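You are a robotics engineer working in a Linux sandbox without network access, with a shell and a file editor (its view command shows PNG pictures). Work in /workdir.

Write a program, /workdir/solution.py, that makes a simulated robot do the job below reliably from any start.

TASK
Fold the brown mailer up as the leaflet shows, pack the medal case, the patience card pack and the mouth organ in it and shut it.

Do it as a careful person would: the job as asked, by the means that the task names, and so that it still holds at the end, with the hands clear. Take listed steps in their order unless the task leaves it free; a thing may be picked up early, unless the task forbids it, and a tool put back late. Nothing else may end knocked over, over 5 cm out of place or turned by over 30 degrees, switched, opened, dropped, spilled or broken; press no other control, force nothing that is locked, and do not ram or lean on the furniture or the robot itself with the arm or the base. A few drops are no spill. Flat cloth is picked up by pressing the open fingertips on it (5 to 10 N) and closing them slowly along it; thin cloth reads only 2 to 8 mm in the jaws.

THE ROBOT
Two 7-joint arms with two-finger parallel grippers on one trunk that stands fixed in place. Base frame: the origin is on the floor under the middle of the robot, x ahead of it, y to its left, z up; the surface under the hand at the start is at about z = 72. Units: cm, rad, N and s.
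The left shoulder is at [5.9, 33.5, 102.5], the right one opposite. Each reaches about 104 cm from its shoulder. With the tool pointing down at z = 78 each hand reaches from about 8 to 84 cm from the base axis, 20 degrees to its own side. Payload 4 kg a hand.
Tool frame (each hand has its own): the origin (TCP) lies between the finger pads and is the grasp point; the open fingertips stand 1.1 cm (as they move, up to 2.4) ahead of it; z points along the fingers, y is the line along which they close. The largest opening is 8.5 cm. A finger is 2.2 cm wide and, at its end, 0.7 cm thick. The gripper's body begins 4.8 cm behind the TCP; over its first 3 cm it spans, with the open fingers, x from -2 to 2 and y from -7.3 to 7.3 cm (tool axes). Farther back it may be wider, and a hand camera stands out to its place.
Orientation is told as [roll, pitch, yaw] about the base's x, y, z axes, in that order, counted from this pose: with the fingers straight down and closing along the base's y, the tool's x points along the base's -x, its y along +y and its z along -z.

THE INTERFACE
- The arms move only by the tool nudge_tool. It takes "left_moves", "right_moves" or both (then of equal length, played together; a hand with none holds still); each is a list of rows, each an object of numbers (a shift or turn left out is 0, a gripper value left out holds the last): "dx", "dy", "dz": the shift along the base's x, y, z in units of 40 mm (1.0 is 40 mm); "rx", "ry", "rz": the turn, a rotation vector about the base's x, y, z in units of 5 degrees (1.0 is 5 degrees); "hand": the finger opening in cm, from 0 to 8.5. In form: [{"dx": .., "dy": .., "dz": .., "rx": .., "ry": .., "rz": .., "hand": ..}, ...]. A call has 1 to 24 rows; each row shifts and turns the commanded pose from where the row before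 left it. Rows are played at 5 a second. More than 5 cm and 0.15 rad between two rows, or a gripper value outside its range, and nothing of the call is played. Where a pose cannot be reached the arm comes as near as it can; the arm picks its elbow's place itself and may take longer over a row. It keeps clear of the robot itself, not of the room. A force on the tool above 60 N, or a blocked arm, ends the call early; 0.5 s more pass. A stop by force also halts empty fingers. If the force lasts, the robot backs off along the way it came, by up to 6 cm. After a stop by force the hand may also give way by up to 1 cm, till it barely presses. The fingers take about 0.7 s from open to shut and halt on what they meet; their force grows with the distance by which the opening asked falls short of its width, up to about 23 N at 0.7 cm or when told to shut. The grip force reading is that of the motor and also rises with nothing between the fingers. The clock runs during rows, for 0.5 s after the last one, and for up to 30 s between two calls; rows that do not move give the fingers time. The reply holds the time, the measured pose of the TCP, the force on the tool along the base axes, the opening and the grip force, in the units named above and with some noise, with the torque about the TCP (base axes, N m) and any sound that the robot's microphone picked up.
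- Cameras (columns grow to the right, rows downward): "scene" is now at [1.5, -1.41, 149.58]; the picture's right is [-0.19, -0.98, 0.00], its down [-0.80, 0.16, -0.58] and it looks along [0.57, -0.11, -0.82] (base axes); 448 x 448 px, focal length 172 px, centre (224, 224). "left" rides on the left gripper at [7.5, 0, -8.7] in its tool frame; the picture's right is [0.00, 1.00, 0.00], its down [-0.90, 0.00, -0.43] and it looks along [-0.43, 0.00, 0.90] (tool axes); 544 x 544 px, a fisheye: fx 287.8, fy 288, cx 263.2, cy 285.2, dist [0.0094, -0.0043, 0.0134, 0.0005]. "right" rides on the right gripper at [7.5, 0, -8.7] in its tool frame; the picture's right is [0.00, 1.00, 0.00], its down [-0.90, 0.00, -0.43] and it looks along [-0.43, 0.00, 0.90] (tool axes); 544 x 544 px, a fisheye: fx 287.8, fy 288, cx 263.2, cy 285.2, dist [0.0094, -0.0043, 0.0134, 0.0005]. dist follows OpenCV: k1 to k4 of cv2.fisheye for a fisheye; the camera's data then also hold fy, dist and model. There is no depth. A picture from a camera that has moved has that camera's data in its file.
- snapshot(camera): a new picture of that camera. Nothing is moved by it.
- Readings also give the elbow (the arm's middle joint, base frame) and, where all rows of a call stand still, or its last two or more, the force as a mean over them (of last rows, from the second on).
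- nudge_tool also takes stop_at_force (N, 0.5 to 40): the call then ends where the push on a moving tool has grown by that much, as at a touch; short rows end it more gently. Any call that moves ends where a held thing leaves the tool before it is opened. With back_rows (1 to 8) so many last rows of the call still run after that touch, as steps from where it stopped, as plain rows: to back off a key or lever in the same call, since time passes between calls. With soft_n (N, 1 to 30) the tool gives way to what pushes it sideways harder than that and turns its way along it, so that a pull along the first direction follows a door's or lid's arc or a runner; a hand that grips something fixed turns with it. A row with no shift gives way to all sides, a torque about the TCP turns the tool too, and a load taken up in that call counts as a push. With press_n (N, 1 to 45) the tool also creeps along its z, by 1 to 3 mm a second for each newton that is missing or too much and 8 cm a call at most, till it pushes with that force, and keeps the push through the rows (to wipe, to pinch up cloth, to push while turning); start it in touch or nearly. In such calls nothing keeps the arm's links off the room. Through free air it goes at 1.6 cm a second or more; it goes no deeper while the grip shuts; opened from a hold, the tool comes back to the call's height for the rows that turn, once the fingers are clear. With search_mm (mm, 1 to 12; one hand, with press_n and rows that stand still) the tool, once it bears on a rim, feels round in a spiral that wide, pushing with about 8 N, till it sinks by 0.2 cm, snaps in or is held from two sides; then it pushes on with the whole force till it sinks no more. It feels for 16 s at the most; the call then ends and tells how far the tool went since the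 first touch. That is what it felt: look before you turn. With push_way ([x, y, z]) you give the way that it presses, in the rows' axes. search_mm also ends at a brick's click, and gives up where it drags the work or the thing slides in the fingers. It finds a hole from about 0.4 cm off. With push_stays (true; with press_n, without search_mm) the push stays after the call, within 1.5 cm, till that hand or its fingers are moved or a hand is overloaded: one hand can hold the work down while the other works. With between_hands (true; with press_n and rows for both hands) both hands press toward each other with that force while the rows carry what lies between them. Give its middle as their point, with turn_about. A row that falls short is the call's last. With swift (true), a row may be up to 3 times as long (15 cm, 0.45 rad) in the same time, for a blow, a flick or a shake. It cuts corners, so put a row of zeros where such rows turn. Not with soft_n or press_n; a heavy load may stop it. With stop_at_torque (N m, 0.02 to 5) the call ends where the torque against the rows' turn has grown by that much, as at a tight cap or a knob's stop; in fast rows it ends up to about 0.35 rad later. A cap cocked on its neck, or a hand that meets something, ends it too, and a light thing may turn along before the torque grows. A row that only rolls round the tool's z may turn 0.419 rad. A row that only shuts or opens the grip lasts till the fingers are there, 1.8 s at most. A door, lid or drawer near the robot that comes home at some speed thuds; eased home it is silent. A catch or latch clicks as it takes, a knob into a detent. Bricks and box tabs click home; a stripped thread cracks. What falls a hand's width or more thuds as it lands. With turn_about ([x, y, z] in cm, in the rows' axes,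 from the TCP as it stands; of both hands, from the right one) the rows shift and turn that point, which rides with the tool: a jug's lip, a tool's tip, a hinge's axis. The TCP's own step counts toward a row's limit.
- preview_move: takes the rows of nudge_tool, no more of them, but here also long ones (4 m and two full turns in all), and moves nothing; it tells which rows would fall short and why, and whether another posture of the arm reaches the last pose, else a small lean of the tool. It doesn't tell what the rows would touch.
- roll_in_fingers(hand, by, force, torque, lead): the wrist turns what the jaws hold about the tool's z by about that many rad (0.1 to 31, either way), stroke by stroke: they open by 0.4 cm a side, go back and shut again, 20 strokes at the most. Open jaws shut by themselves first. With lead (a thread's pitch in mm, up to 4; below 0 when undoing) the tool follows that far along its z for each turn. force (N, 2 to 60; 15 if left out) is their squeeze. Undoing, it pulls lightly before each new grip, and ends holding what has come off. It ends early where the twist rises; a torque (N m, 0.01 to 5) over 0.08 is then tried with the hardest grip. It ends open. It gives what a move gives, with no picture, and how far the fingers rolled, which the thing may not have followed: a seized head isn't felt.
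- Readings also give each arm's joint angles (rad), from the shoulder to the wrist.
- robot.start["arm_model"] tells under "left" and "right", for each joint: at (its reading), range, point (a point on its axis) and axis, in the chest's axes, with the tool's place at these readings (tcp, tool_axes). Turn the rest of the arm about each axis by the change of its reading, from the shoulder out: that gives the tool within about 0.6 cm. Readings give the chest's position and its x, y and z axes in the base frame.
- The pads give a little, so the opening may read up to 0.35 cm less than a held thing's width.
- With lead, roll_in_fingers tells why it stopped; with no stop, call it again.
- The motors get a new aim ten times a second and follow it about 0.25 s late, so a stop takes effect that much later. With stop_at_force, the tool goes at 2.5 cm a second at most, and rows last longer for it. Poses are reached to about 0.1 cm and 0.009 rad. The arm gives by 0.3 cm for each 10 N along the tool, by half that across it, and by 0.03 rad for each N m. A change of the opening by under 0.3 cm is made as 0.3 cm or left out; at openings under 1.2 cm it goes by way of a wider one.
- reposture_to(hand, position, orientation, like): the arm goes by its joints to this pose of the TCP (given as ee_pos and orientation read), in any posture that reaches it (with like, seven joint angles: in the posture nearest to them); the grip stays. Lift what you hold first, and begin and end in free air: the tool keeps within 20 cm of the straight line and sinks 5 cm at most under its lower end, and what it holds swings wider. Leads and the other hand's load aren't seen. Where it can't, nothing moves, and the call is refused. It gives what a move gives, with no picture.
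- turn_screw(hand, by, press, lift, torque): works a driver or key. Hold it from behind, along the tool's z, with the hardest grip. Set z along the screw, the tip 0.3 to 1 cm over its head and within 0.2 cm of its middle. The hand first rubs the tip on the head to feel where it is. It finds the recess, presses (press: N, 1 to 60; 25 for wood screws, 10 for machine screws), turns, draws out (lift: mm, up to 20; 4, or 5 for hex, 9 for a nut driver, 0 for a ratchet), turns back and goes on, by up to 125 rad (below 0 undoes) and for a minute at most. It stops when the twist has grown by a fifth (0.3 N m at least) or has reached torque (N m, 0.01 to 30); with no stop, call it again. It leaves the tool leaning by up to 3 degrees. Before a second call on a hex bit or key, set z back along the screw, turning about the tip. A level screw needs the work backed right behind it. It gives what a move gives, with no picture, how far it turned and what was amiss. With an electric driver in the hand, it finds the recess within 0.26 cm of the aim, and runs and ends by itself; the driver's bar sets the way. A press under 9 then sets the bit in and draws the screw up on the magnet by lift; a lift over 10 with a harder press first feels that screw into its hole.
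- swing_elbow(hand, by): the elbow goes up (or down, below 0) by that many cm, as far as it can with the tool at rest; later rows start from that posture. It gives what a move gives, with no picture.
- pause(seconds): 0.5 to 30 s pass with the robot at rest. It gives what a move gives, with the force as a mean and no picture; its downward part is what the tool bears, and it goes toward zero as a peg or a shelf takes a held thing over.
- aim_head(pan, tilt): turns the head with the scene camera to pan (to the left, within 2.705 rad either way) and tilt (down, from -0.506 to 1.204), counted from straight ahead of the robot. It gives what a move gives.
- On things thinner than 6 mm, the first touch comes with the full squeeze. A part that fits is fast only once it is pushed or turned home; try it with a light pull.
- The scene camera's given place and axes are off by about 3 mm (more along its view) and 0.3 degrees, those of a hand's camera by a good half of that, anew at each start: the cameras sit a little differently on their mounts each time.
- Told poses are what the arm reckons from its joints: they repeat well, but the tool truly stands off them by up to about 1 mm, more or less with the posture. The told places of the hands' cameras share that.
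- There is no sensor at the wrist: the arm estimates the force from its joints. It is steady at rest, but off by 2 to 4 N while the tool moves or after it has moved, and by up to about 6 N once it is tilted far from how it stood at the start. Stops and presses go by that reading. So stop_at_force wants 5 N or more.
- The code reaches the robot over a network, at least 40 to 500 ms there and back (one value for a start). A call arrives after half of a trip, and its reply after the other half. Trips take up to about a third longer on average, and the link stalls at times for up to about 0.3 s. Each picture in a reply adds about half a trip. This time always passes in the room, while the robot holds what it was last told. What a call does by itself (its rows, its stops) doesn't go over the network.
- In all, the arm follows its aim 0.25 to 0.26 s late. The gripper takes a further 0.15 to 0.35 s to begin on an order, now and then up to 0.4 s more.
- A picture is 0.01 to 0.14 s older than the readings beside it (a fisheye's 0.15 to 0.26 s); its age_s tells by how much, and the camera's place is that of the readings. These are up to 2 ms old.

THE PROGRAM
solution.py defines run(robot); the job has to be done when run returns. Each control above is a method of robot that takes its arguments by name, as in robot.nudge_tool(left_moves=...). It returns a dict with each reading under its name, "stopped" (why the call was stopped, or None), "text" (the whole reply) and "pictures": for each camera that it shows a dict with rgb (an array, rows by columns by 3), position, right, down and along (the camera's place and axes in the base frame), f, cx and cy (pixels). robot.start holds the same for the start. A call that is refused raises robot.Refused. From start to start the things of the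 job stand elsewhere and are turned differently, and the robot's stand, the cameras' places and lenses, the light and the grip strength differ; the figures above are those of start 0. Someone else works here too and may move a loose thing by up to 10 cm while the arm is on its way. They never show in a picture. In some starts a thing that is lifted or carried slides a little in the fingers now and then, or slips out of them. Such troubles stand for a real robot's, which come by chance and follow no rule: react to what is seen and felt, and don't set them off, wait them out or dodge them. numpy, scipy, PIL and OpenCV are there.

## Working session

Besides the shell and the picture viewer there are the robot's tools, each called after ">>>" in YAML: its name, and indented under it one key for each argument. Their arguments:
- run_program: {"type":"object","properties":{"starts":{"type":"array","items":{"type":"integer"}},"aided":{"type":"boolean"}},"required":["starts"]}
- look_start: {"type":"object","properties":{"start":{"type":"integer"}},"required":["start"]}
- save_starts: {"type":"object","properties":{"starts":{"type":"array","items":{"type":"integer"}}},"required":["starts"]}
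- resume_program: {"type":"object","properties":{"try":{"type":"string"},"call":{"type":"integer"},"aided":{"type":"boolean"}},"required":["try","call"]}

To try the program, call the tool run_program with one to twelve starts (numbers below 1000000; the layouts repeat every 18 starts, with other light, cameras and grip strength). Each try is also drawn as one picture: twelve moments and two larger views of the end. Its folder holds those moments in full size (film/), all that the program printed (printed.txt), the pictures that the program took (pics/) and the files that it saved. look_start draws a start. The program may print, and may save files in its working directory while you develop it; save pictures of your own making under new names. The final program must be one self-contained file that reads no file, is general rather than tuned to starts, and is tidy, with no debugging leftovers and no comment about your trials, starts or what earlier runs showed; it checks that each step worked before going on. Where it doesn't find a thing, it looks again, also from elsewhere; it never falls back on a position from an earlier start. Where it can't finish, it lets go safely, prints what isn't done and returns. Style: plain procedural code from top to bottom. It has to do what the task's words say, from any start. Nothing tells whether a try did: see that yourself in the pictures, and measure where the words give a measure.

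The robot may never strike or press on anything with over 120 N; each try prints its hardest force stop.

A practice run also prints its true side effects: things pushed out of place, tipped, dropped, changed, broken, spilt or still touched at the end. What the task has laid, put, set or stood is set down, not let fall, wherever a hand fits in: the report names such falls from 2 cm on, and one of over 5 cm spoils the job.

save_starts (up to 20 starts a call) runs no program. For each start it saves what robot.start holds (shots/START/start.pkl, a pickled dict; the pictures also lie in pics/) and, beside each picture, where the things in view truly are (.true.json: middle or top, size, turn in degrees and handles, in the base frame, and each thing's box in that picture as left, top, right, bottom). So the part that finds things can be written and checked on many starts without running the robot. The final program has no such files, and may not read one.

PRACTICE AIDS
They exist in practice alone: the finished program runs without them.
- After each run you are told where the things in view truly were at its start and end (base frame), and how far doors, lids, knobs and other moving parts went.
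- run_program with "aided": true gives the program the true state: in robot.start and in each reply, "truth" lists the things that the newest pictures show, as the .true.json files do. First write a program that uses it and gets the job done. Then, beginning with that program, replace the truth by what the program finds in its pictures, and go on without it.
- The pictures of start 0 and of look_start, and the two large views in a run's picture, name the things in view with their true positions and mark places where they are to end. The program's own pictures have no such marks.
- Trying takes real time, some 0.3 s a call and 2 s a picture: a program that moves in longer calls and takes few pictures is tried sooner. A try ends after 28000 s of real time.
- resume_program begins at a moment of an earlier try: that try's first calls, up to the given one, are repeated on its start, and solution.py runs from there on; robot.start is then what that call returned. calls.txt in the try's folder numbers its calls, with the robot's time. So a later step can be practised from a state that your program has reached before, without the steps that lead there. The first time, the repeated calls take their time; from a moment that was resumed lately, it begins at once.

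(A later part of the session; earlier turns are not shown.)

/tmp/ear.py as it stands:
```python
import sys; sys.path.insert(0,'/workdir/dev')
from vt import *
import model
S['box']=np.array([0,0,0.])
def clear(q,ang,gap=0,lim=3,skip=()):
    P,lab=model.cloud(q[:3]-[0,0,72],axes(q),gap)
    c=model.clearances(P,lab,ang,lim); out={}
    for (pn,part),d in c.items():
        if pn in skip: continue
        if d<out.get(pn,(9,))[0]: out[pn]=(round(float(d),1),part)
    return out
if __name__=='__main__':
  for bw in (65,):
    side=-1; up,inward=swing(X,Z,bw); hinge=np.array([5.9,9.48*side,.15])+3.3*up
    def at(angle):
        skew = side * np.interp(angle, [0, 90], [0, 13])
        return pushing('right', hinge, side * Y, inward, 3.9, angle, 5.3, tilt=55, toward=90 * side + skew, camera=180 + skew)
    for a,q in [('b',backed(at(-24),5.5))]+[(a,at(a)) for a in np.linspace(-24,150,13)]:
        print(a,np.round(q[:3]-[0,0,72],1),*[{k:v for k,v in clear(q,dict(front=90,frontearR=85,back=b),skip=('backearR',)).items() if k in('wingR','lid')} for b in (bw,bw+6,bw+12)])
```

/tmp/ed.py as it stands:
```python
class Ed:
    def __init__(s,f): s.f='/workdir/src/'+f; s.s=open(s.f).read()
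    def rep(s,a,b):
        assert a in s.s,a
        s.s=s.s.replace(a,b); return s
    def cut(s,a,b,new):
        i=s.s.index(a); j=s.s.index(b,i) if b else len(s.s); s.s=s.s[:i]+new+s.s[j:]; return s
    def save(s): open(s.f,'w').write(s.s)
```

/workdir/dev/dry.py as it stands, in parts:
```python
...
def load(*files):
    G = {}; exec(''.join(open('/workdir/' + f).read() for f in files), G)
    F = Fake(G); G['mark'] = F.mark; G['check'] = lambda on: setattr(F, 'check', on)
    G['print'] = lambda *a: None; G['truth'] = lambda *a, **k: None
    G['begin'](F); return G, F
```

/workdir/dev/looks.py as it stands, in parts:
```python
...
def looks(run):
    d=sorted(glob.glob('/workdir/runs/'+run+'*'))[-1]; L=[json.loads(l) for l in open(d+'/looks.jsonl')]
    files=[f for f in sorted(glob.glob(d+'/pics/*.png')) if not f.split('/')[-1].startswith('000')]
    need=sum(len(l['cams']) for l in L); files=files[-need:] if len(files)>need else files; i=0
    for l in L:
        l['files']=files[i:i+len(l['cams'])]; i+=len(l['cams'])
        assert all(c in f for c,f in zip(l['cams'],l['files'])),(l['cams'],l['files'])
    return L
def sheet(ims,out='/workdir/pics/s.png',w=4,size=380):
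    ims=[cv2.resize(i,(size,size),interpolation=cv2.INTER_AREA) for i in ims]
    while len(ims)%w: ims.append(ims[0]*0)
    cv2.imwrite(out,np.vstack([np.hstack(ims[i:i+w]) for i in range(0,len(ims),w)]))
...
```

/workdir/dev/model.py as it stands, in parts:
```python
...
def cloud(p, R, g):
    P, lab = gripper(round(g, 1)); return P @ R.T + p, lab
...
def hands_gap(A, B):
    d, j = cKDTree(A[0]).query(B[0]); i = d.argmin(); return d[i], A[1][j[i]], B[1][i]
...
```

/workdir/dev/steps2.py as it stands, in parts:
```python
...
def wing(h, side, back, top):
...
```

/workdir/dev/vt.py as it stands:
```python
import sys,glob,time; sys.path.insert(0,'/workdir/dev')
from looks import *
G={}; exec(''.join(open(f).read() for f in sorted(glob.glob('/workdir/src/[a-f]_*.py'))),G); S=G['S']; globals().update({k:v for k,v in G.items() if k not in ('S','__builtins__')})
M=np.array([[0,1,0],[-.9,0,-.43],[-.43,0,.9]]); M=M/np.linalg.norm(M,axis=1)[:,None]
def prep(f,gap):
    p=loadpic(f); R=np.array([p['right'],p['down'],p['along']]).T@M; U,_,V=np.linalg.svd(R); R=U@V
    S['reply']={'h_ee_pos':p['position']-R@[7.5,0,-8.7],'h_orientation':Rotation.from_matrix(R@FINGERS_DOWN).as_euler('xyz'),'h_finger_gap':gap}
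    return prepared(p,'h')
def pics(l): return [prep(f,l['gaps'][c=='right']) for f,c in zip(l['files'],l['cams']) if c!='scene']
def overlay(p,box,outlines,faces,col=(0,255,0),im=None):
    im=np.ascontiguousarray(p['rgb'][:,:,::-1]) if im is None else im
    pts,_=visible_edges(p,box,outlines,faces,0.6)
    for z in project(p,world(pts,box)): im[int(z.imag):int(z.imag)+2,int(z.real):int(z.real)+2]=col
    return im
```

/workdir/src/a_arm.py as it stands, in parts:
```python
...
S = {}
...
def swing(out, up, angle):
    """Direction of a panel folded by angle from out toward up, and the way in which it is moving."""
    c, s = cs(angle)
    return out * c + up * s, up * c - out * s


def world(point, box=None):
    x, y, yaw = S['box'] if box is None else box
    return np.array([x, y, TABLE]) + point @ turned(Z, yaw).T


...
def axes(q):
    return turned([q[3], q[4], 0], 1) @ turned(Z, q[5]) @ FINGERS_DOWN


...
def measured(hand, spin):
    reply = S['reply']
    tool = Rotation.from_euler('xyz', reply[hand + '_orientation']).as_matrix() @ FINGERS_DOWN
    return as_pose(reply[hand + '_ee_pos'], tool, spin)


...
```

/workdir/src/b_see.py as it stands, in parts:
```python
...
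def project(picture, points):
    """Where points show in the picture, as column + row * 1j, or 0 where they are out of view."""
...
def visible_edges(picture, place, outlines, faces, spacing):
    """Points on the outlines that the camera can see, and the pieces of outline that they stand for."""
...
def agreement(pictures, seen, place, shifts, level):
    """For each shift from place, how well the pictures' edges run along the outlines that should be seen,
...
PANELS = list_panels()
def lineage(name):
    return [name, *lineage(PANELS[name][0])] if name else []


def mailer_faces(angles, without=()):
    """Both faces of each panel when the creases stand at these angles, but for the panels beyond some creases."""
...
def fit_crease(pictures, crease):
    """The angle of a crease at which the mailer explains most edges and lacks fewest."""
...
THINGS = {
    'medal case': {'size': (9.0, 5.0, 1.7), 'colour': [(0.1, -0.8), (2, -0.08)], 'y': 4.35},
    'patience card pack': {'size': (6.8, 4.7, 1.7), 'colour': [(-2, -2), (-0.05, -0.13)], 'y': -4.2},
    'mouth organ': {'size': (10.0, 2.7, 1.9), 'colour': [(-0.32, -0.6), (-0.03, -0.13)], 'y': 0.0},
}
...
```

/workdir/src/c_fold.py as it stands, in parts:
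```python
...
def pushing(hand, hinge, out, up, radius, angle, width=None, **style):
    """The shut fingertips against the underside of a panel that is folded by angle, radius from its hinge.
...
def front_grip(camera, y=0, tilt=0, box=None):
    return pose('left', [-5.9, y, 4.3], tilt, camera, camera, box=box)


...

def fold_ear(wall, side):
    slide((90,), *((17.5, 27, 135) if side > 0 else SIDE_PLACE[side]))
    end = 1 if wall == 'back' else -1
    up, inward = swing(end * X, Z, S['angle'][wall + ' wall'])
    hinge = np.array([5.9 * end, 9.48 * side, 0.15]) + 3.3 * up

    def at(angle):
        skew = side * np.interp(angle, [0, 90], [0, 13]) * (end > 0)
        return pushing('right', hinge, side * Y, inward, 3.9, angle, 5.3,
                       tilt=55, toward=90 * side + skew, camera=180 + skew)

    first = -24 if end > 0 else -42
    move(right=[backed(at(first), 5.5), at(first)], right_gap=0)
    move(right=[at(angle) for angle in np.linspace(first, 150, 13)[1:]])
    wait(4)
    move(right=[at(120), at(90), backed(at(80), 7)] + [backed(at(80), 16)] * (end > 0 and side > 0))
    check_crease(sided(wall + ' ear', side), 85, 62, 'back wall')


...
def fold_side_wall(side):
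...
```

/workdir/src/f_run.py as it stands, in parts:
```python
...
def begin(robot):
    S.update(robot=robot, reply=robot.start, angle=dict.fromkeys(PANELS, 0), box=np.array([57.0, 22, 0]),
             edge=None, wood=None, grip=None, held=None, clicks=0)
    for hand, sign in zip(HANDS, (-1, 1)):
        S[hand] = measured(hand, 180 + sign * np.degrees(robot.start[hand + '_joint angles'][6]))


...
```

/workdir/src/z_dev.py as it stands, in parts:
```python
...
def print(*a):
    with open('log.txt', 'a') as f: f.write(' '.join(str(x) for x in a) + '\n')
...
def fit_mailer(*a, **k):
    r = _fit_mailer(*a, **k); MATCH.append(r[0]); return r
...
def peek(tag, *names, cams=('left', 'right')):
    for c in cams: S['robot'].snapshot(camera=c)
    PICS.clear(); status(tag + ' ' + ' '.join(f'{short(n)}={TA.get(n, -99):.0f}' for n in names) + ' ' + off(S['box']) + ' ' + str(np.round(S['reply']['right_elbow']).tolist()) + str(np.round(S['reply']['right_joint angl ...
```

```bash
cd /workdir; cat > /tmp/ear3.py <<'E'
from ear import *
import itertools
bw=65; side=-1; up,inward=swing(X,Z,bw); hinge=np.array([5.9,9.48*side,.15])+3.3*up
ql=front_grip(90); CL=model.cloud(ql[:3]-[0,0,72],axes(ql),0.3)
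for roll,sk,by,tilt in itertools.product((40,50,60),(13,20),(45,90),(55,)):
    def at(angle):
        skew = side * np.interp(angle, [0, by], [0, sk])
        return pushing('right', hinge, side * Y, inward, 3.9, angle, 5.3, tilt=tilt, toward=90 * side + skew, camera=180 + skew-side*roll)
    worst={}
    line=[]
    for a in np.linspace(-24,150,13):
        q=at(a); b0=np.interp(a,[5,34,63,92,121,150],[65,82,92,88,75,63]); w=(9,)
        for b in (b0-8,b0,b0+4):
            c=clear(q,dict(front=90,frontearR=85,back=b),skip=('backearR',))
            w=min(w,c.pop('wingR',(9,)))
            for k,v in c.items():
                if v<worst.get(k,(1.9,))[0:1] : worst[k]=(v[0],str(v[1]),int(a))
        P,lab=C=model.cloud(q[:3]-[0,0,72],axes(q),0); m=~np.isin(lab,('pad','finger')); t=(float(round(P[m,2].min(),1)),str(lab[m][P[m,2].argmin()]),int(a))
        worst['table']=min(worst.get('table',(9,)),t); worst['hand']=min(worst.get('hand',9),float(round(model.hands_gap(CL,C)[0],1)))
        line.append(f'{w[0]}')
    print(roll,sk,by,tilt,'|',*line,'|',worst)
E
cd /tmp; python3 ear3.py
```

```text
40 13 45 55 | 2.0 2.7 9 2.9 1.6 1.1 0.6 2.2 1.6 1.8 1.8 2.4 2.8 | {'innerR': (1.7, 'cam', -24), 'table': (1.5, 'pivot', -24), 'hand': 5.6, 'back': (1.3, 'finger', 121), 'frontearR': (1.2, 'knuckle', 135)}
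40 13 90 55 | 2.0 2.7 9 2.3 1.5 1.0 1.2 2.3 1.6 1.8 1.8 2.4 2.8 | {'innerR': (1.7, 'cam', -24), 'table': (1.5, 'pivot', -24), 'hand': 5.6, 'back': (1.3, 'finger', 121), 'frontearR': (1.2, 'knuckle', 135)}
40 20 45 55 | 2.0 2.7 9 3.0 1.8 1.3 0.7 1.1 2.1 2.6 2.8 9 9 | {'innerR': (1.7, 'cam', -24), 'table': (1.5, 'pivot', -24), 'hand': 4.8, 'back': (0.9, 'pad', 77), 'frontearR': (1.0, 'knuckle', 121)}
40 20 90 55 | 2.0 2.7 9 2.9 1.6 1.1 0.5 1.5 2.1 2.6 2.8 9 9 | {'innerR': (1.7, 'cam', -24), 'table': (1.5, 'pivot', -24), 'hand': 4.8, 'back': (1.1, 'pad', 77), 'frontearR': (1.0, 'knuckle', 121)}
50 13 45 55 | 2.6 9 9 9 1.9 1.7 2.4 2.2 1.6 1.7 1.7 2.8 9 | {'innerR': (1.8, 'cam', -24), 'table': (1.0, 'cam', -24), 'hand': 5.7, 'back': (1.1, 'finger', 106), 'frontearR': (1.0, 'knuckle', 135)}
50 13 90 55 | 2.6 9 9 2.3 1.9 2.5 2.4 2.2 1.6 1.7 1.7 2.8 9 | {'innerR': (1.8, 'cam', -24), 'table': (1.0, 'cam', -24), 'hand': 5.7, 'back': (1.1, 'finger', 106), 'frontearR': (1.0, 'knuckle', 135)}
50 20 45 55 | 2.6 9 9 9 2.0 1.5 1.4 2.5 2.2 2.5 2.6 9 9 | {'innerR': (1.8, 'cam', -24), 'table': (1.0, 'cam', -24), 'hand': 4.9, 'back': (1.2, 'finger', 121), 'frontearR': (0.7, 'knuckle', 135)}
50 20 90 55 | 2.6 9 9 9 1.9 2.0 2.3 2.4 2.2 2.5 2.6 9 9 | {'innerR': (1.8, 'cam', -24), 'table': (1.0, 'cam', -24), 'hand': 4.9, 'back': (1.2, 'finger', 121), 'frontearR': (0.7, 'knuckle', 135)}
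60 13 45 55 | 2.9 9 9 9 9 9 2.6 2.1 1.6 1.5 2.4 9 3.0 | {'innerR': (1.8, 'cam', -24), 'table': (0.6, 'cam', -24), 'hand': 5.9, 'back': (0.9, 'finger', 106), 'frontearR': (0.9, 'pivot', 121)}
60 13 90 55 | 2.9 9 9 9 9 9 2.5 2.1 1.6 1.5 2.4 9 3.0 | {'innerR': (1.8, 'cam', -24), 'table': (0.6, 'cam', -24), 'hand': 5.9, 'outerR': (1.6, 'pad', 34), 'back': (0.9, 'finger', 106), 'frontearR': (0.9, 'pivot', 121)}
60 20 45 55 | 2.9 9 9 9 2.7 2.9 2.7 2.6 2.2 2.3 2.7 9 9 | {'innerR': (1.8, 'cam', -24), 'table': (0.6, 'cam', -24), 'hand': 5.1, 'back': (1.1, 'finger', 106), 'frontearR': (0.5, 'knuckle', 135)}
60 20 90 55 | 2.9 9 9 9 9 9 2.6 2.4 2.2 2.3 2.7 9 9 | {'innerR': (1.8, 'cam', -24), 'table': (0.6, 'cam', -24), 'hand': 5.1, 'outerR': (1.7, 'pad', 34), 'back': (1.1, 'finger', 106), 'frontearR': (0.5, 'knuckle', 135)}
```

```bash
cd /workdir; python3 - <<'E'
import sys; sys.path.insert(0,'/tmp')
from ed import Ed
e=Ed('src/c_fold.py')
e.rep("""        skew = side * np.interp(angle, [0, 90], [0, 13]) * (end > 0)
        return pushing('right', hinge, side * Y, inward, 3.9, angle, 5.3,
                       tilt=55, toward=90 * side + skew, camera=180 + skew)
""","""        skew, roll = (side * (end > 0) * np.interp(angle, *ramp) for ramp in (([0, 90], [0, 13]), ([-24, 20], [32, 52])))
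        return pushing('right', hinge, side * Y, inward, 3.9, angle, 5.3,
                       tilt=55, toward=90 * side + skew, camera=180 + skew - roll)
""")
e.rep("""def fold_ear(wall, side):
""","""def fold_ear(wall, side):
    \"\"\"Push an ear in. At the back wall, which rises meanwhile, the hand is rolled so as to pass under the lid's wing.\"\"\"
""")
e.save()
E
./mk <<'E'
begin(robot); S['edge']=40.3; S['box']=np.array([54.8,28,312.]); S['angle'].update({'front wall':90,'back wall':65,'left front ear':83,'left back ear':81,'right front ear':82}); S['grip']=(90,)
S['right']=measured('right',215); S['left']=measured('left',170)
N=('back wall','right wing','right back ear','lid')
fold_ear('back',-1); peek('end',*N)
fold_side_wall(-1); peek('end',*N)
E
cat > /tmp/cr.py <<'E'
import sys; sys.path.insert(0,'/workdir/dev')
from vt import *
def curve(P,crease,level,angs):
    out=[]
    for a in angs:
        faces = mailer_faces({**S['angle'], crease: a})
        seen = [visible_edges(p, S['box'], faces, faces, 0.7) for p in P]
        m, px = agreement(P, seen, S['box'], np.zeros((1, 3)), level); out.append((m[0]-0.06)*px)
    return np.array(out)
if __name__=='__main__':
  ims=[]
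  for run,k,crease in (('045_start7',4,'front wall'),('045_start7',9,'left front ear'),('045_start7',-9,'right wing'),('045_start7',-5,'left wing')):
    L=looks(run); l=L[k]; P=pics(l); S['angle']=dict(l['belief']); S['box']=np.array(l['guess']); print(l['tag'],l['time'],l['belief'][crease],l['angle'][crease])
    S['box']=fit_mailer(P,2,6,(crease,))[1]
    c=curve(P,crease,1,range(-6,115,8)); print(np.round(c-c.min()).astype(int))
    for p in P:
        f=mailer_faces({**S['angle'],crease:l['angle'][crease]}); ims.append(overlay(p,S['box'],f,f))
  sheet(ims)
E
python3 /tmp/cr.py
```

```text
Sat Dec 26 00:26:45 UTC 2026
fold_front_wall 99.4 54 85.5
[ 81  79  74  60  53  35  25  91  50  16  26 144  96  71   0  15]
fold_ear 199.9 -2 85.2
[65 53 17 19  0 10 31 24 34 47 39 64 37 45 31 26]
fold_wing 590.0 15 96.9
[37 31 25  6  4  3  0 28 22 25 32 40 51 50 36 34]
fold_wing 668.8 64 92.1
[  0  84  61  72  60  49  46  77 105  82  77 104 127  83  61  62]Traceback (most recent call last):
  File "<stdin>", line 3, in <module>
  File "/tmp/ed.py", line 2, in __init__
    def __init__(s,f): s.f='/workdir/src/'+f; s.s=open(s.f).read()
                                                  ~~~~^^^^^
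FileNotFoundError: [Errno 2] No such file or directory: '/workdir/src/src/c_fold.py'
```

>>> resume_program:
  try: "045_start12"
  call: 75
  aided: true

```text
start 12: the program ran to its end; ended at 253 s after 39 calls; force stops 0; side effects: none; picture: runs/047_start12/film.png
truly, at the start (base frame, cm): brown mailer middle [60.1, 23.2, 72.1], turned -67.0 degrees; medal case middle [62.0, -8.2, 74.0], turned -1.0 degrees; brown mailer inside top [60.4, 23.4, 72.3], turned -67.0 degrees; patience card pack middle [62.1, -18.0, 74.0], turned -15.0 degrees; mouth organ middle [60.9, -27.5, 74.1], turned 1.0 degrees; yellow job board middle [61.6, -18.0, 72.6], turned -5.0 degrees; brown mailer left front ear middle [46.6, 30.6, 72.1], turned to -0.0 degrees (shut 90.0, open 0.0); brown mailer left outer wall middle [54.7, 35.6, 72.1], turned to -0.0 degrees (shut 90.0, open 0.0); brown mailer front wall middle [51.3, 19.4, 72.1], turned to 0.0 degrees (shut 90.0, open 0.0); brown mailer left wall top middle [53.1, 39.2, 72.1], turned to 0.0 degrees (shut 90.0, open 0.0); brown mailer left inner wall middle [51.6, 42.8, 72.1], turned to 0.0 degrees (shut 90.0, open 0.0); brown mailer left back ear middle [63.9, 38.1, 72.1], turned to 0.0 degrees (shut 90.0, open 0.0); brown mailer right front ear middle [56.3, 8.3, 72.1], turned to -0.0 degrees (shut 90.0, open 0.0); brown mailer back wall middle [68.8, 27.0, 72.1], turned to -0.0 degrees (shut 90.0, open 0.0); brown mailer right inner wall middle [68.6, 3.6, 72.1], turned to 0.0 degrees (shut 90.0, open 0.0); brown mailer right wall top middle [67.0, 7.2, 72.1], turned to 0.0 degrees (shut 90.0, open 0.0)
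truly, at the end (base frame, cm): brown mailer middle [54.6, 27.8, 72.1], turned -138.0 degrees; medal case middle [62.0, -8.2, 74.0], turned -1.0 degrees; brown mailer inside top [54.8, 27.5, 72.3], turned -138.0 degrees; patience card pack middle [62.1, -18.0, 74.0], turned -15.0 degrees; mouth organ middle [60.9, -27.5, 74.1], turned 1.0 degrees; brown mailer tuck flap middle [58.6, 23.4, 94.2], turned to -0.3 degrees (shut 90.0, open 0.0); brown mailer lid middle [58.6, 23.4, 85.2], turned to 1.3 degrees (shut 90.0, open 0.0); brown mailer left lid wing middle [67.1, 31.0, 85.2], turned to 0.0 degrees (shut 90.0, open 0.0); brown mailer right lid wing middle [50.0, 19.3, 85.2], turned to 82.8 degrees (shut 90.0, open 0.0); brown mailer back wall middle [58.6, 23.4, 75.8], turned to 88.9 degrees (shut 90.0, open 0.0); brown mailer left back ear middle [64.2, 32.0, 75.7], turned to 81.0 degrees (shut 90.0, open 0.0); brown mailer right wall top middle [47.5, 21.5, 79.5], turned to 81.0 degrees (shut 90.0, open 0.0); brown mailer left front ear middle [59.6, 36.9, 75.8], turned to 82.3 degrees (shut 90.0, open 0.0); brown mailer front wall middle [50.5, 32.3, 75.8], turned to 88.0 degrees (shut 90.0, open 0.0); brown mailer right back ear middle [49.7, 19.0, 75.7], turned to 89.5 degrees (shut 90.0, open 0.0); brown mailer right inner wall middle [47.8, 21.7, 76.0], turned to 98.4 degrees (shut 90.0, open 0.0)
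truly, parts that move: brown mailer left front ear turns from 90 (shut) to 0 (open) degrees: -0 at the start, -0 to 82.7 on the way, 82.3 at the end; brown mailer left outer wall turns from 90 (shut) to 0 (open) degrees: -0 at the start, -0 to 0.7 on the way, 0.4 at the end; brown mailer front wall turns from 90 (shut) to 0 (open) degrees: 0 at the start, 0 to 90 on the way, 88 at the end; brown mailer left wall top turns from 90 (shut) to 0 (open) degrees: 0 at the start, 0 to 0 on the way, 0 at the end; brown mailer left inner wall turns from 90 (shut) to 0 (open) degrees: 0 at the start, 0 to 0 on the way, 0 at the end; brown mailer left back ear turns from 90 (shut) to 0 (open) degrees: 0 at the start, 0 to 81.2 on the way, 81 at the end; brown mailer right front ear turns from 90 (shut) to 0 (open) degrees: -0 at the start, -0 to 89.6 on the way, 89.5 at the end; brown mailer back wall turns from 90 (shut) to 0 (open) degrees: -0 at the start, -0 to 88.9 on the way, 88.9 at the end
```

```bash
cd /workdir; ./lg 1
```

```text
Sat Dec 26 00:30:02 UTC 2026
runs/047_start12 114 253.1 s snapshot
  [fold_ear] 196s [54.5, 27.8, 312.0] was 0.1,0.4,0 saw 0.1,0.1,-0 m .16 .23 BW=62>63 RBE=86>87 
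end BW=62 RW=32 RBE=86 L=-99 0.1,0.2,-0 [10,0,128.0][1.5,0.9,0.5,2.1,-0.4,-0.6,1.2] t=196 |l e[0,0,0] F[0,1,0] g0.3 |r e[0,0,0] F[3,-3,-3] g0
  [fold_side_wall] 210s [54.4, 28.0, 312.0] was 0.3,0.3,0 saw -0.1,0.1,0 m .24 
NOTE lock_side_wall ['heard: click, click']
  [fold_side_wall] 235s [54.6, 27.8, 312.0] was -0.2,0.1,0 saw -0.1,0.1,-0 m .24 .24>89 
end BW=89 RW=83 L=1 -0.1,0.1,-0 [18.0,-36.0,143.0][-0.2,0.3,-0.7,1.8,0.2,1.1,-1.4] t=253 |l e[0,0,0] F[1,2,0] g4.0 |r e[0,0,0] F[1,-2,-2] g0
edge 40.3 cpu 3
```

View /workdir/pics/s.png

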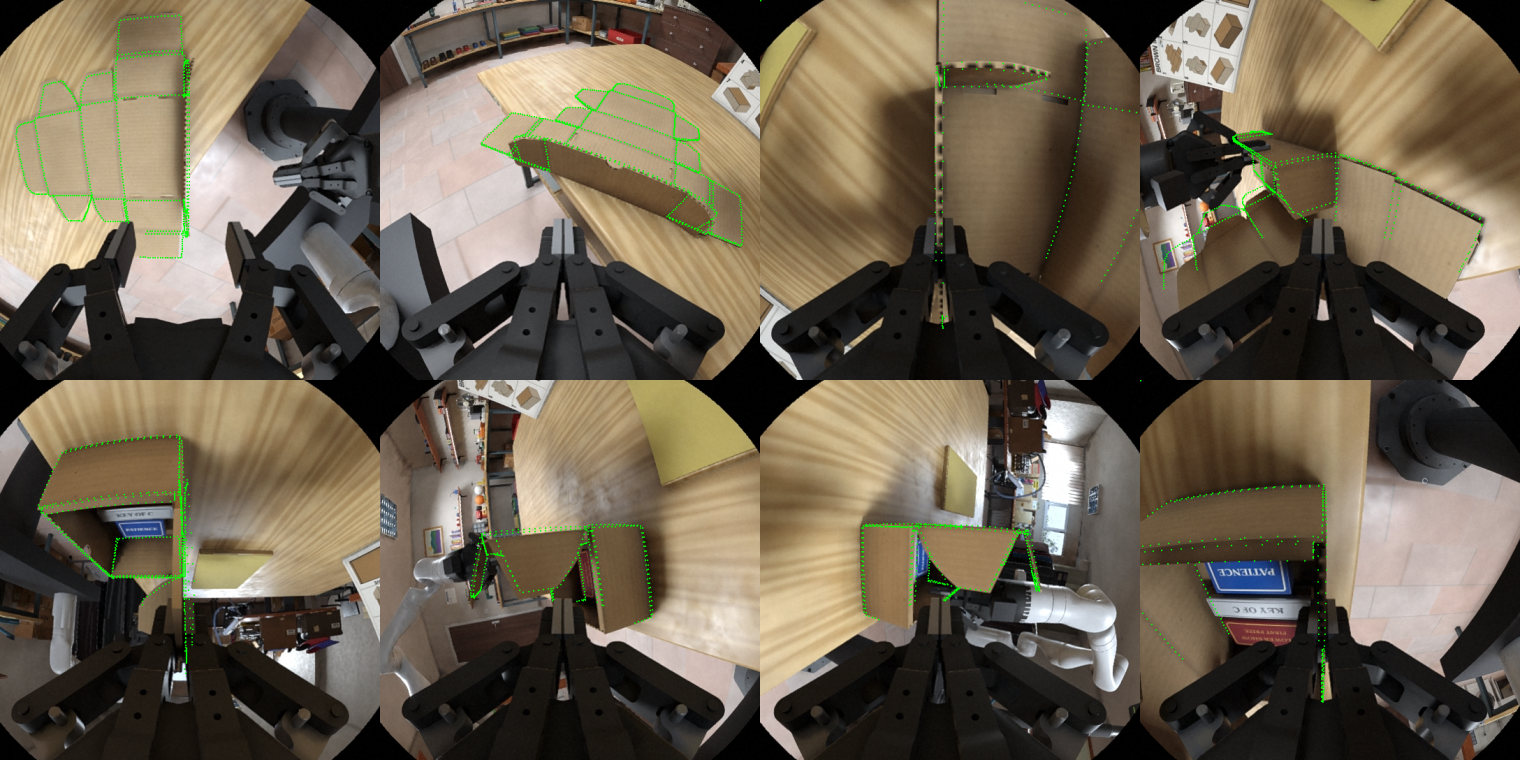

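```bash
cd /workdir; cat /tmp/ed.py; python3 - <<'E'
import sys; sys.path.insert(0,'/tmp')
from ed import Ed
e=Ed('c_fold.py')
e.rep("""        skew = side * np.interp(angle, [0, 90], [0, 13]) * (end > 0)
        return pushing('right', hinge, side * Y, inward, 3.9, angle, 5.3,
                       tilt=55, toward=90 * side + skew, camera=180 + skew)
""","""        skew = side * (end > 0) * np.interp(angle, [0, 90], [0, 13])
        roll = side * (end > 0) * np.interp(angle, [-24, 20], [32, 52])
        return pushing('right', hinge, side * Y, inward, 3.9, angle, 5.3,
                       tilt=55, toward=90 * side + skew, camera=180 + skew - roll)
""")
e.rep("""def fold_ear(wall, side):
""","""def fold_ear(wall, side):
    \"\"\"Push an ear in. At the back wall, which rises meanwhile, the hand is rolled so as to pass under the lid's wing.\"\"\"
""")
e.save()
E
grep -n roll src/c_fold.py | head -4
./mk <<'E'
begin(robot); S['edge']=40.3; S['box']=np.array([54.8,28,312.]); S['angle'].update({'front wall':90,'back wall':65,'left front ear':83,'left back ear':81,'right front ear':82}); S['grip']=(90,)
S['right']=measured('right',215); S['left']=measured('left',170)
N=('back wall','right wing','right back ear','lid')
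fold_ear('back',-1); peek('end',*N)
fold_side_wall(-1); peek('end',*N)
E
cat > dev/cset.py <<'E'
"""data set of mailer looks: (run, look, creases, belief before)"""
import re
from vt import *
SH={''.join(w[0] for w in n.split()).upper():n for n in PANELS}
SH.update(RW='right wing',LW='left wing',F='flap',L='lid',FW='front wall',BW='back wall')
def mailer_looks(run):
    d=sorted(glob.glob('/workdir/runs/'+run+'*'))[-1]; L=[l for l in looks(run) if l['tag'] not in THINGS]
    lines=[x for x in open(d+'/log.txt') if x.startswith('  [')]; assert len(lines)==len(L)
    prev=dict.fromkeys(PANELS,0)
    for l,x in zip(L,lines):
        l['creases']=[SH[s] for s in re.findall(r' ([A-Z]+)=-?\d+>',x)]; l['run']=run
        l['before']=dict(l['belief'])
        for c in l['creases']: l['before'][c]=prev[c]
        if l['creases'] and l['tag']!='attempt':
            c=l['creases'][-1]; l['before'][c]={'front wall':85,'back wall':72,'flap':68,'lid':90}.get(c,96 if 'wing' in c else 85 if 'ear' in c else 90)
        prev=l['belief']
    return L
E
```

```text
class Ed:
    def __init__(s,f): s.f='/workdir/src/'+f; s.s=open(s.f).read()
    def rep(s,a,b):
        assert a in s.s,a
        s.s=s.s.replace(a,b); return s
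    def cut(s,a,b,new):
        i=s.s.index(a); j=s.s.index(b,i) if b else len(s.s); s.s=s.s[:i]+new+s.s[j:]; return s
    def save(s): open(s.f,'w').write(s.s)
182:    """Push an ear in. At the back wall, which rises meanwhile, the hand is rolled so as to pass under the lid's wing."""
190:        roll = side * (end > 0) * np.interp(angle, [-24, 20], [32, 52])
192:                       tilt=55, toward=90 * side + skew, camera=180 + skew - roll)
215:def roll_side_wall(side):
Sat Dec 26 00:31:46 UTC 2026
```

>>> resume_program:
  try: "045_start12"
  call: 75
  aided: true

```text
start 12: the program ran to its end; ended at 255 s after 39 calls; force stops 0; side effects: none; picture: runs/048_start12/film.png
truly, at the start (base frame, cm): brown mailer middle [60.1, 23.2, 72.1], turned -67.0 degrees; medal case middle [62.0, -8.2, 74.0], turned -1.0 degrees; brown mailer inside top [60.4, 23.4, 72.3], turned -67.0 degrees; patience card pack middle [62.1, -18.0, 74.0], turned -15.0 degrees; mouth organ middle [60.9, -27.5, 74.1], turned 1.0 degrees; yellow job board middle [61.6, -18.0, 72.6], turned -5.0 degrees; brown mailer left front ear middle [46.6, 30.6, 72.1], turned to -0.0 degrees (shut 90.0, open 0.0); brown mailer left outer wall middle [54.7, 35.6, 72.1], turned to -0.0 degrees (shut 90.0, open 0.0); brown mailer front wall middle [51.3, 19.4, 72.1], turned to 0.0 degrees (shut 90.0, open 0.0); brown mailer left wall top middle [53.1, 39.2, 72.1], turned to 0.0 degrees (shut 90.0, open 0.0); brown mailer left inner wall middle [51.6, 42.8, 72.1], turned to 0.0 degrees (shut 90.0, open 0.0); brown mailer left back ear middle [63.9, 38.1, 72.1], turned to 0.0 degrees (shut 90.0, open 0.0); brown mailer right front ear middle [56.3, 8.3, 72.1],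 turned to -0.0 degrees (shut 90.0, open 0.0); brown mailer back wall middle [68.8, 27.0, 72.1], turned to -0.0 degrees (shut 90.0, open 0.0); brown mailer right inner wall middle [68.6, 3.6, 72.1], turned to 0.0 degrees (shut 90.0, open 0.0); brown mailer right wall top middle [67.0, 7.2, 72.1], turned to 0.0 degrees (shut 90.0, open 0.0)
truly, at the end (base frame, cm): brown mailer middle [54.3, 28.1, 72.1], turned -138.0 degrees; medal case middle [62.0, -8.2, 74.0], turned -1.0 degrees; brown mailer inside top [54.6, 27.8, 72.3], turned -138.0 degrees; patience card pack middle [62.1, -18.0, 74.0], turned -15.0 degrees; mouth organ middle [60.9, -27.5, 74.1], turned 1.0 degrees; brown mailer tuck flap middle [58.5, 23.4, 94.2], turned to 0.7 degrees (shut 90.0, open 0.0); brown mailer lid middle [58.5, 23.5, 85.2], turned to 0.9 degrees (shut 90.0, open 0.0); brown mailer left lid wing middle [67.0, 31.1, 85.2], turned to 0.0 degrees (shut 90.0, open 0.0); brown mailer right lid wing middle [50.0, 15.8, 85.2], turned to 0.2 degrees (shut 90.0, open 0.0); brown mailer back wall middle [58.4, 23.6, 75.8], turned to 88.4 degrees (shut 90.0, open 0.0); brown mailer left back ear middle [64.0, 32.2, 75.7], turned to 81.0 degrees (shut 90.0, open 0.0); brown mailer right wall top middle [47.3, 21.7, 79.5], turned to 80.7 degrees (shut 90.0, open 0.0); brown mailer left front ear middle [59.4, 37.2, 75.8], turned to 82.4 degrees (shut 90.0, open 0.0); brown mailer front wall middle [50.3, 32.5, 75.8], turned to 87.9 degrees (shut 90.0, open 0.0); brown mailer right back ear middle [49.5, 19.2, 75.7], turned to 89.5 degrees (shut 90.0, open 0.0); brown mailer right inner wall middle [47.6, 21.9, 76.0], turned to 98.7 degrees (shut 90.0, open 0.0)
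truly, parts that move: brown mailer left front ear turns from 90 (shut) to 0 (open) degrees: -0 at the start, -0 to 82.7 on the way, 82.4 at the end; brown mailer left outer wall turns from 90 (shut) to 0 (open) degrees: -0 at the start, -0 to 0.2 on the way, -0 at the end; brown mailer front wall turns from 90 (shut) to 0 (open) degrees: 0 at the start, 0 to 89.9 on the way, 87.9 at the end; brown mailer left wall top turns from 90 (shut) to 0 (open) degrees: 0 at the start, 0 to 0 on the way, 0 at the end; brown mailer left inner wall turns from 90 (shut) to 0 (open) degrees: 0 at the start, 0 to 0 on the way, 0 at the end; brown mailer left back ear turns from 90 (shut) to 0 (open) degrees: 0 at the start, 0 to 81.2 on the way, 81 at the end; brown mailer right front ear turns from 90 (shut) to 0 (open) degrees: -0 at the start, -0 to 89.6 on the way, 89.5 at the end; brown mailer back wall turns from 90 (shut) to 0 (open) degrees: -0 at the start, -0 to 88.4 on the way, 88.4 at the end
```

```bash
cd /workdir; ./lg 1; for d in runs/*; do [ -f $d/looks.jsonl ] && echo $d $(wc -l < $d/looks.jsonl); done
```

```text
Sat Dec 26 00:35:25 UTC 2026
runs/048_start12 114 254.5 s snapshot
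  [fold_ear] 197s [54.5, 27.8, 312.0] was 0.1,0.4,0 saw 0.1,-0.3,-0 m .17 .17 BW=61>63 RBE=85>90 
end BW=61 RW=0 RBE=85 L=-99 0.1,0,-0 [4.0,2.0,126.0][1.7,1.0,0.7,2.1,-0.3,-0.6,1.8] t=197 |l e[0,0,0] F[1,2,0] g0.3 |r e[0,0,0] F[2,-2,-4] g0
  [fold_side_wall] 210s [54.3, 28.1, 312.0] was 0.4,0.3,0 saw -0.1,-0.4,0 m .22 
NOTE lock_side_wall ['heard: click, click']
  [fold_side_wall] 234s [54.3, 28.1, 312.0] was 0.1,-0.1,0 saw -0.2,0.2,-0 m .27 .27>89 
end BW=88 RW=0 L=1 0,0.1,-0 [18.0,-36.0,143.0][-0.2,0.3,-0.7,1.8,0.2,1.1,-1.4] t=254 |l e[0,0,0] F[1,1,1] g4.0 |r e[0,0,0] F[1,-1,-2] g0
edge 40.3 cpu 4
runs/041_start10 5
runs/041_start14 4
runs/041_start16 34
runs/041_start9 4
runs/042_start10 35
runs/042_start7 3
runs/042_start9 31
runs/043_start9 1
runs/044_start9 1
runs/045_start12 19
runs/045_start3 49
runs/045_start7 48
runs/047_start12 3
runs/048_start12 3
```

```bash
cd /workdir; cat > /tmp/cr2.py <<'E'
import sys; sys.path.insert(0,'/workdir/dev')
from cset import *
import pickle
A=np.arange(-6,115,4)
def sub(crease): return [n for n in PANELS if crease in lineage(n)]
def own_faces(angles,crease):
    F=mailer_faces(angles); keep=[crease in lineage(n) for n in PANELS]
    return [f for i,f in enumerate(F) if keep[i//2]],[f for i,f in enumerate(F) if not keep[i//2]],F
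def variants(P,crease):
    out={}
    sh=np.array([(x,y,z) for x in (-.3,0,.3) for y in (-.3,0,.3) for z in (0,)])
    for a in A:
        own,rest,F=own_faces({**S['angle'],crease:a},crease)
        seen=[visible_edges(p,S['box'],F,F,0.7) for p in P]
        so=[visible_edges(p,S['box'],own,F,0.7) for p in P]; sr=[visible_edges(p,S['box'],rest,F,0.7) for p in P]
        for lv in (1,2):
            m,px=agreement(P,seen,S['box'],sh,lv); out.setdefault(f'all{lv}',[]).append((m[4]-.06)*px); out.setdefault(f'allshift{lv}',[]).append((m.max()-.06)*px)
        for lv in (0,1):
            try: mo,po=agreement(P,so,S['box'],sh,lv)
            except Exception: mo,po=np.zeros(9),100
            mr,pr=agreement(P,sr,S['box'],sh[4:5],lv)
            out.setdefault(f'own{lv}',[]).append((mo.max()-.06)*po); out.setdefault(f'mean{lv}',[]).append(mo.max()*400)
            out.setdefault(f'sqrt{lv}',[]).append((mo.max()-.04)*po**.5*25)
    return {k:np.array(v) for k,v in out.items()}
if __name__=='__main__':
  res=[]
  for run in sys.argv[1:]:
    for l in mailer_looks(run):
        if not l['creases'] or l['tag']=='attempt' and 'outer' in ' '.join(l['creases']): continue
        P=pics(l); S['angle']=dict(l['before']); S['box']=np.array(l['guess']); S['box']=fit_mailer(P,2,6,l['creases'])[1]
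        for c in l['creases'][:-1]: S['angle'][c]=fit_crease(P,c)
        c=l['creases'][-1]; t=l['angle'].get(c,0)
        if 'outer' in c: t=90
        v=variants(P,c); res.append((run,l['tag'],c,t,v))
  pickle.dump(res,open('/tmp/cr_%s.pkl'%sys.argv[1],'wb'))
E
(python3 /tmp/cr2.py 045_start7 & python3 /tmp/cr2.py 045_start3 045_start12; wait); cat > /tmp/cr3.py <<'E'
import pickle,glob,numpy as np
A=np.arange(-6,115,4); res=sum([pickle.load(open(f,'rb')) for f in sorted(glob.glob('/tmp/cr_*.pkl'))],[])
print(' '*42,*[f'{k:>10s}' for k in res[0][4]])
for run,tag,c,t,v in sorted(res,key=lambda r:(r[2],r[1])):
    s=''
    for k,y in v.items():
        near=np.abs(A-t)<=10; far=np.abs(A-t)>25; s+=f' {A[y.argmax()]:4d}/{y[near].max()-y[far].max():<5.0f}'
    print(f'{run[-7:]:8s}{tag[:12]:13s}{c:17s}{t:4.0f}',s)
E
python3 /tmp/cr3.py
```

```text
                                                 all1  allshift1       all2  allshift2       own0      mean0      sqrt0       own1      mean1      sqrt1
_start3 fold_back_wa back wall          73    74/203     74/203     74/129     74/129     74/320     74/45      74/156     74/281     74/41      74/139  
start12 fold_back_wa back wall          72    74/176     74/187     74/90      74/121     74/335     74/37      74/149     74/240     74/25      74/106  
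_start7 fold_back_wa back wall          73    74/353     74/353     74/234     74/215     74/388     74/55      74/187     74/312     74/45      74/153  
_start3 fold_flap    flap               69    74/14      74/14      74/11      70/9       66/10     106/-0      66/7       66/11      70/5       70/10   
_start7 fold_flap    flap               69    74/18      74/18      74/16      74/14      18/-55     18/-24     18/-50     18/-30     18/-11     18/-27  
_start7 attempt      front wall         86    86/42      86/42     110/18     110/14     110/55     110/33     110/54     106/24     110/11     110/22   
_start3 fold_back_wa front wall         84    82/52      82/52      82/59      82/59      86/166     86/46      86/110     86/119     86/34      86/81   
start12 fold_back_wa front wall         86    86/116     86/116     86/78      86/78      86/144     86/33      86/90      86/107     86/26      86/69   
_start7 fold_back_wa front wall         86    86/97      86/97      86/54      86/54      86/175     86/57      86/126     86/85      86/28      86/62   
_start3 fold_front_w front wall         84    82/74      82/74      82/62      82/62      86/66      86/18      86/43      86/47      86/13      86/31   
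start12 fold_front_w front wall         86    86/108     86/108     86/93      86/93      86/86      90/26      86/57      86/81      90/26      90/56   
_start7 fold_front_w front wall         86    54/-36     54/-36     54/-31     54/-21     54/-53     54/-17     54/-37     54/-37     54/-12     54/-26  
_start3 fold_ear     left back ear      82    82/90      82/90      78/67      78/67      82/111     82/78      82/118     82/94      82/66      82/100  
start12 fold_ear     left back ear      82    82/128     82/128     82/118     82/118     82/152     82/99      82/156     82/130     82/89      82/137  
_start7 fold_ear     left back ear      81    78/87      78/87      78/72      78/72      74/86      74/55      74/88      74/71      74/47      74/74   
_start7 attempt      left front ear     85    82/39      82/39      82/25      82/25      82/54      82/80      82/82      82/42      82/64      82/65   
_start3 fold_ear     left front ear     86    86/119     86/104     86/73      86/73      86/100     86/46      86/86      86/87      86/41      86/76   
start12 fold_ear     left front ear     83    82/123     82/123     82/88      82/88      82/102     82/47      82/88      82/89      82/41      82/77   
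_start7 fold_ear     left front ear     85    86/2       86/2       86/8       86/8       82/49      82/24      82/43      82/39      82/19      82/34   
_start7 fold_ear     left front ear     85    86/52      86/52      86/25      86/25      86/44      86/19      86/37      86/42      86/19      86/35   
_start3 fold_side_wa left outer wall    90    86/30      86/30      86/28      86/28      86/75      86/46      86/73      86/61      86/36      86/58   
_start7 fold_side_wa left outer wall    90    90/95      90/95      90/52      90/52      94/56      94/51      94/66      94/46      94/39      94/51   
_start3 attempt      left wing          92    78/5       78/1       78/5       78/1       74/-9      74/-11     74/-14     70/-8      74/-16     74/-16  
_start7 attempt      left wing          92    70/-15     74/0       70/-9      74/3       74/-15     74/-20     74/-24     74/-14     74/-24     74/-25  
_start3 fold_wing    left wing          92    70/-2      70/-2      82/2       90/14      94/8       -2/-5      94/4       94/13      94/7       94/14   
_start3 fold_wing    left wing          95    86/19      86/19      90/18      90/18      98/3       98/15      98/10      98/15      98/27      98/25   
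_start7 fold_wing    left wing          92    90/22      90/22      90/27      90/27      98/17      98/28      98/27      98/20      98/30      98/30   
_start7 fold_wing    left wing          94    90/35      90/35      94/32      94/32      98/16      98/27      98/26      94/18      98/26      98/26   
_start3 tuck_lid     lid                91    94/101     94/101     94/89      94/89      78/102     94/85      90/109     86/75      90/61      90/82   
_start7 tuck_lid     lid                91    90/160     90/200     90/134     90/154     86/123     94/90      90/121     86/95      90/70      90/97   
_start3 fold_ear     right back ear     85    82/50      82/50      82/34      82/34      82/43      82/37      82/51      82/36      82/33      82/44   
start12 fold_ear     right back ear     86    90/52      90/52      90/42      90/42      94/63      94/64      94/81      94/59      94/61      94/76   
_start7 fold_ear     right back ear     85    86/73      86/73      86/53      86/53      86/82      90/70      86/100     86/66      86/63      86/84   
_start3 fold_ear     right front ear    86    82/33      82/33      82/24      82/24      86/64      86/78      86/88      86/52      86/61      86/70   
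start12 fold_ear     right front ear    86    86/24      82/28      86/21      82/23      94/69      94/77      94/92      94/57      94/63      94/76   
_start7 fold_ear     right front ear    85    78/49      78/49      78/33      78/33      86/69      86/82      86/93      86/58      86/67      86/77   
_start3 fold_side_wa right outer wall   90    94/74      94/72      94/63      94/62      94/143     94/61      94/118     94/136     94/59      94/113  
_start7 fold_side_wa right outer wall   90    90/122     90/122     90/74      90/74      94/119     90/47      94/93      94/111     90/45      94/89   
_start3 attempt      right wing         99    -2/-1      -2/-1     114/-0     114/-0      74/-7      74/-24     -2/-19     -2/-3      -2/-19     -2/-14  
_start3 attempt      right wing         99    78/3       78/3      114/3      114/3       74/-5      74/-19     74/-14     -2/-1      -2/-18     -2/-12  
_start3 attempt      right wing         99    78/3       78/3       78/3       78/3       78/-2      78/-5      78/-5      78/-1      78/-6      78/-5   
_start7 attempt      right wing         97    78/4       78/4       78/4       78/5       78/-8      78/-25     78/-20     78/-3      78/-17     78/-11  
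_start3 fold_wing    right wing         99    46/-49     46/-32     18/-40     14/-16     18/-50     14/-46     18/-59     18/-46     18/-41     18/-54  
_start3 fold_wing    right wing         99    46/-47     46/-47     46/-28     46/-26     18/-35     18/-33     18/-42     18/-26     18/-24     18/-30  
_start3 fold_wing    right wing         99    22/-39     22/-39     46/-30     18/-24     18/-52     18/-47     18/-61     18/-43     18/-39     18/-51  
_start3 fold_wing    right wing         99    46/-22     46/-22     46/-9      94/1       14/-29     14/-30     14/-36     14/-24     14/-24     14/-29  
_start7 fold_wing    right wing         97    14/-10     14/-10     14/-9      98/14      10/-63     10/-65     10/-79     10/-52     10/-53     10/-65  
_start7 fold_wing    right wing        100    94/2       94/2       94/1       94/10      10/-35     10/-41     10/-47     14/-40     14/-40     14/-49  
```

```bash
cd /workdir; cat > /tmp/cr4.py <<'E'
import sys; sys.path.insert(0,'/workdir/dev')
from cset import *
ims=[]
for run,c,n in (('045_start7','right wing',0),('045_start3','right wing',0),('045_start3','left wing',0)):
    l=[l for l in mailer_looks(run) if l['creases']==[c] and l['tag']=='fold_wing'][n]
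    P=pics(l); S['angle']=dict(l['before']); S['box']=np.array(l['guess']); S['box']=fit_mailer(P,2,6,l['creases'])[1]
    print({k:(S['angle'][k],round(v)) for k,v in l['angle'].items() if k in ('lid','flap','back wall',c)})
    p=P[c[0]=='r']; f=mailer_faces({**S['angle'],c:l['angle'][c]}); 
    q=dict(p); K=3; pts,_=visible_edges(p,S['box'],f,f,0.6); im=cv2.resize(np.ascontiguousarray(p['rgb'][:,:,::-1]),None,fx=K,fy=K,interpolation=cv2.INTER_CUBIC)
    for z in project(p,world(pts,S['box'])): cv2.circle(im,(int(z.real*K+1),int(z.imag*K+1)),1,(0,255,0),-1)
    ims.append(im[150*K:370*K,120*K:420*K])
cv2.imwrite('pics/s.png',np.vstack([np.hstack(ims[:2]),np.hstack([ims[2],ims[2]*0])]))
E
python3 /tmp/cr4.py
```

```text
{'back wall': (88, 90), 'right wing': (96, 97), 'lid': (0, 0), 'flap': (73, 68)}
{'back wall': (88, 90), 'right wing': (96, 99), 'lid': (0, 0), 'flap': (73, 69)}
{'back wall': (88, 89), 'lid': (0, 0), 'left wing': (96, 92), 'flap': (73, 68)}
```

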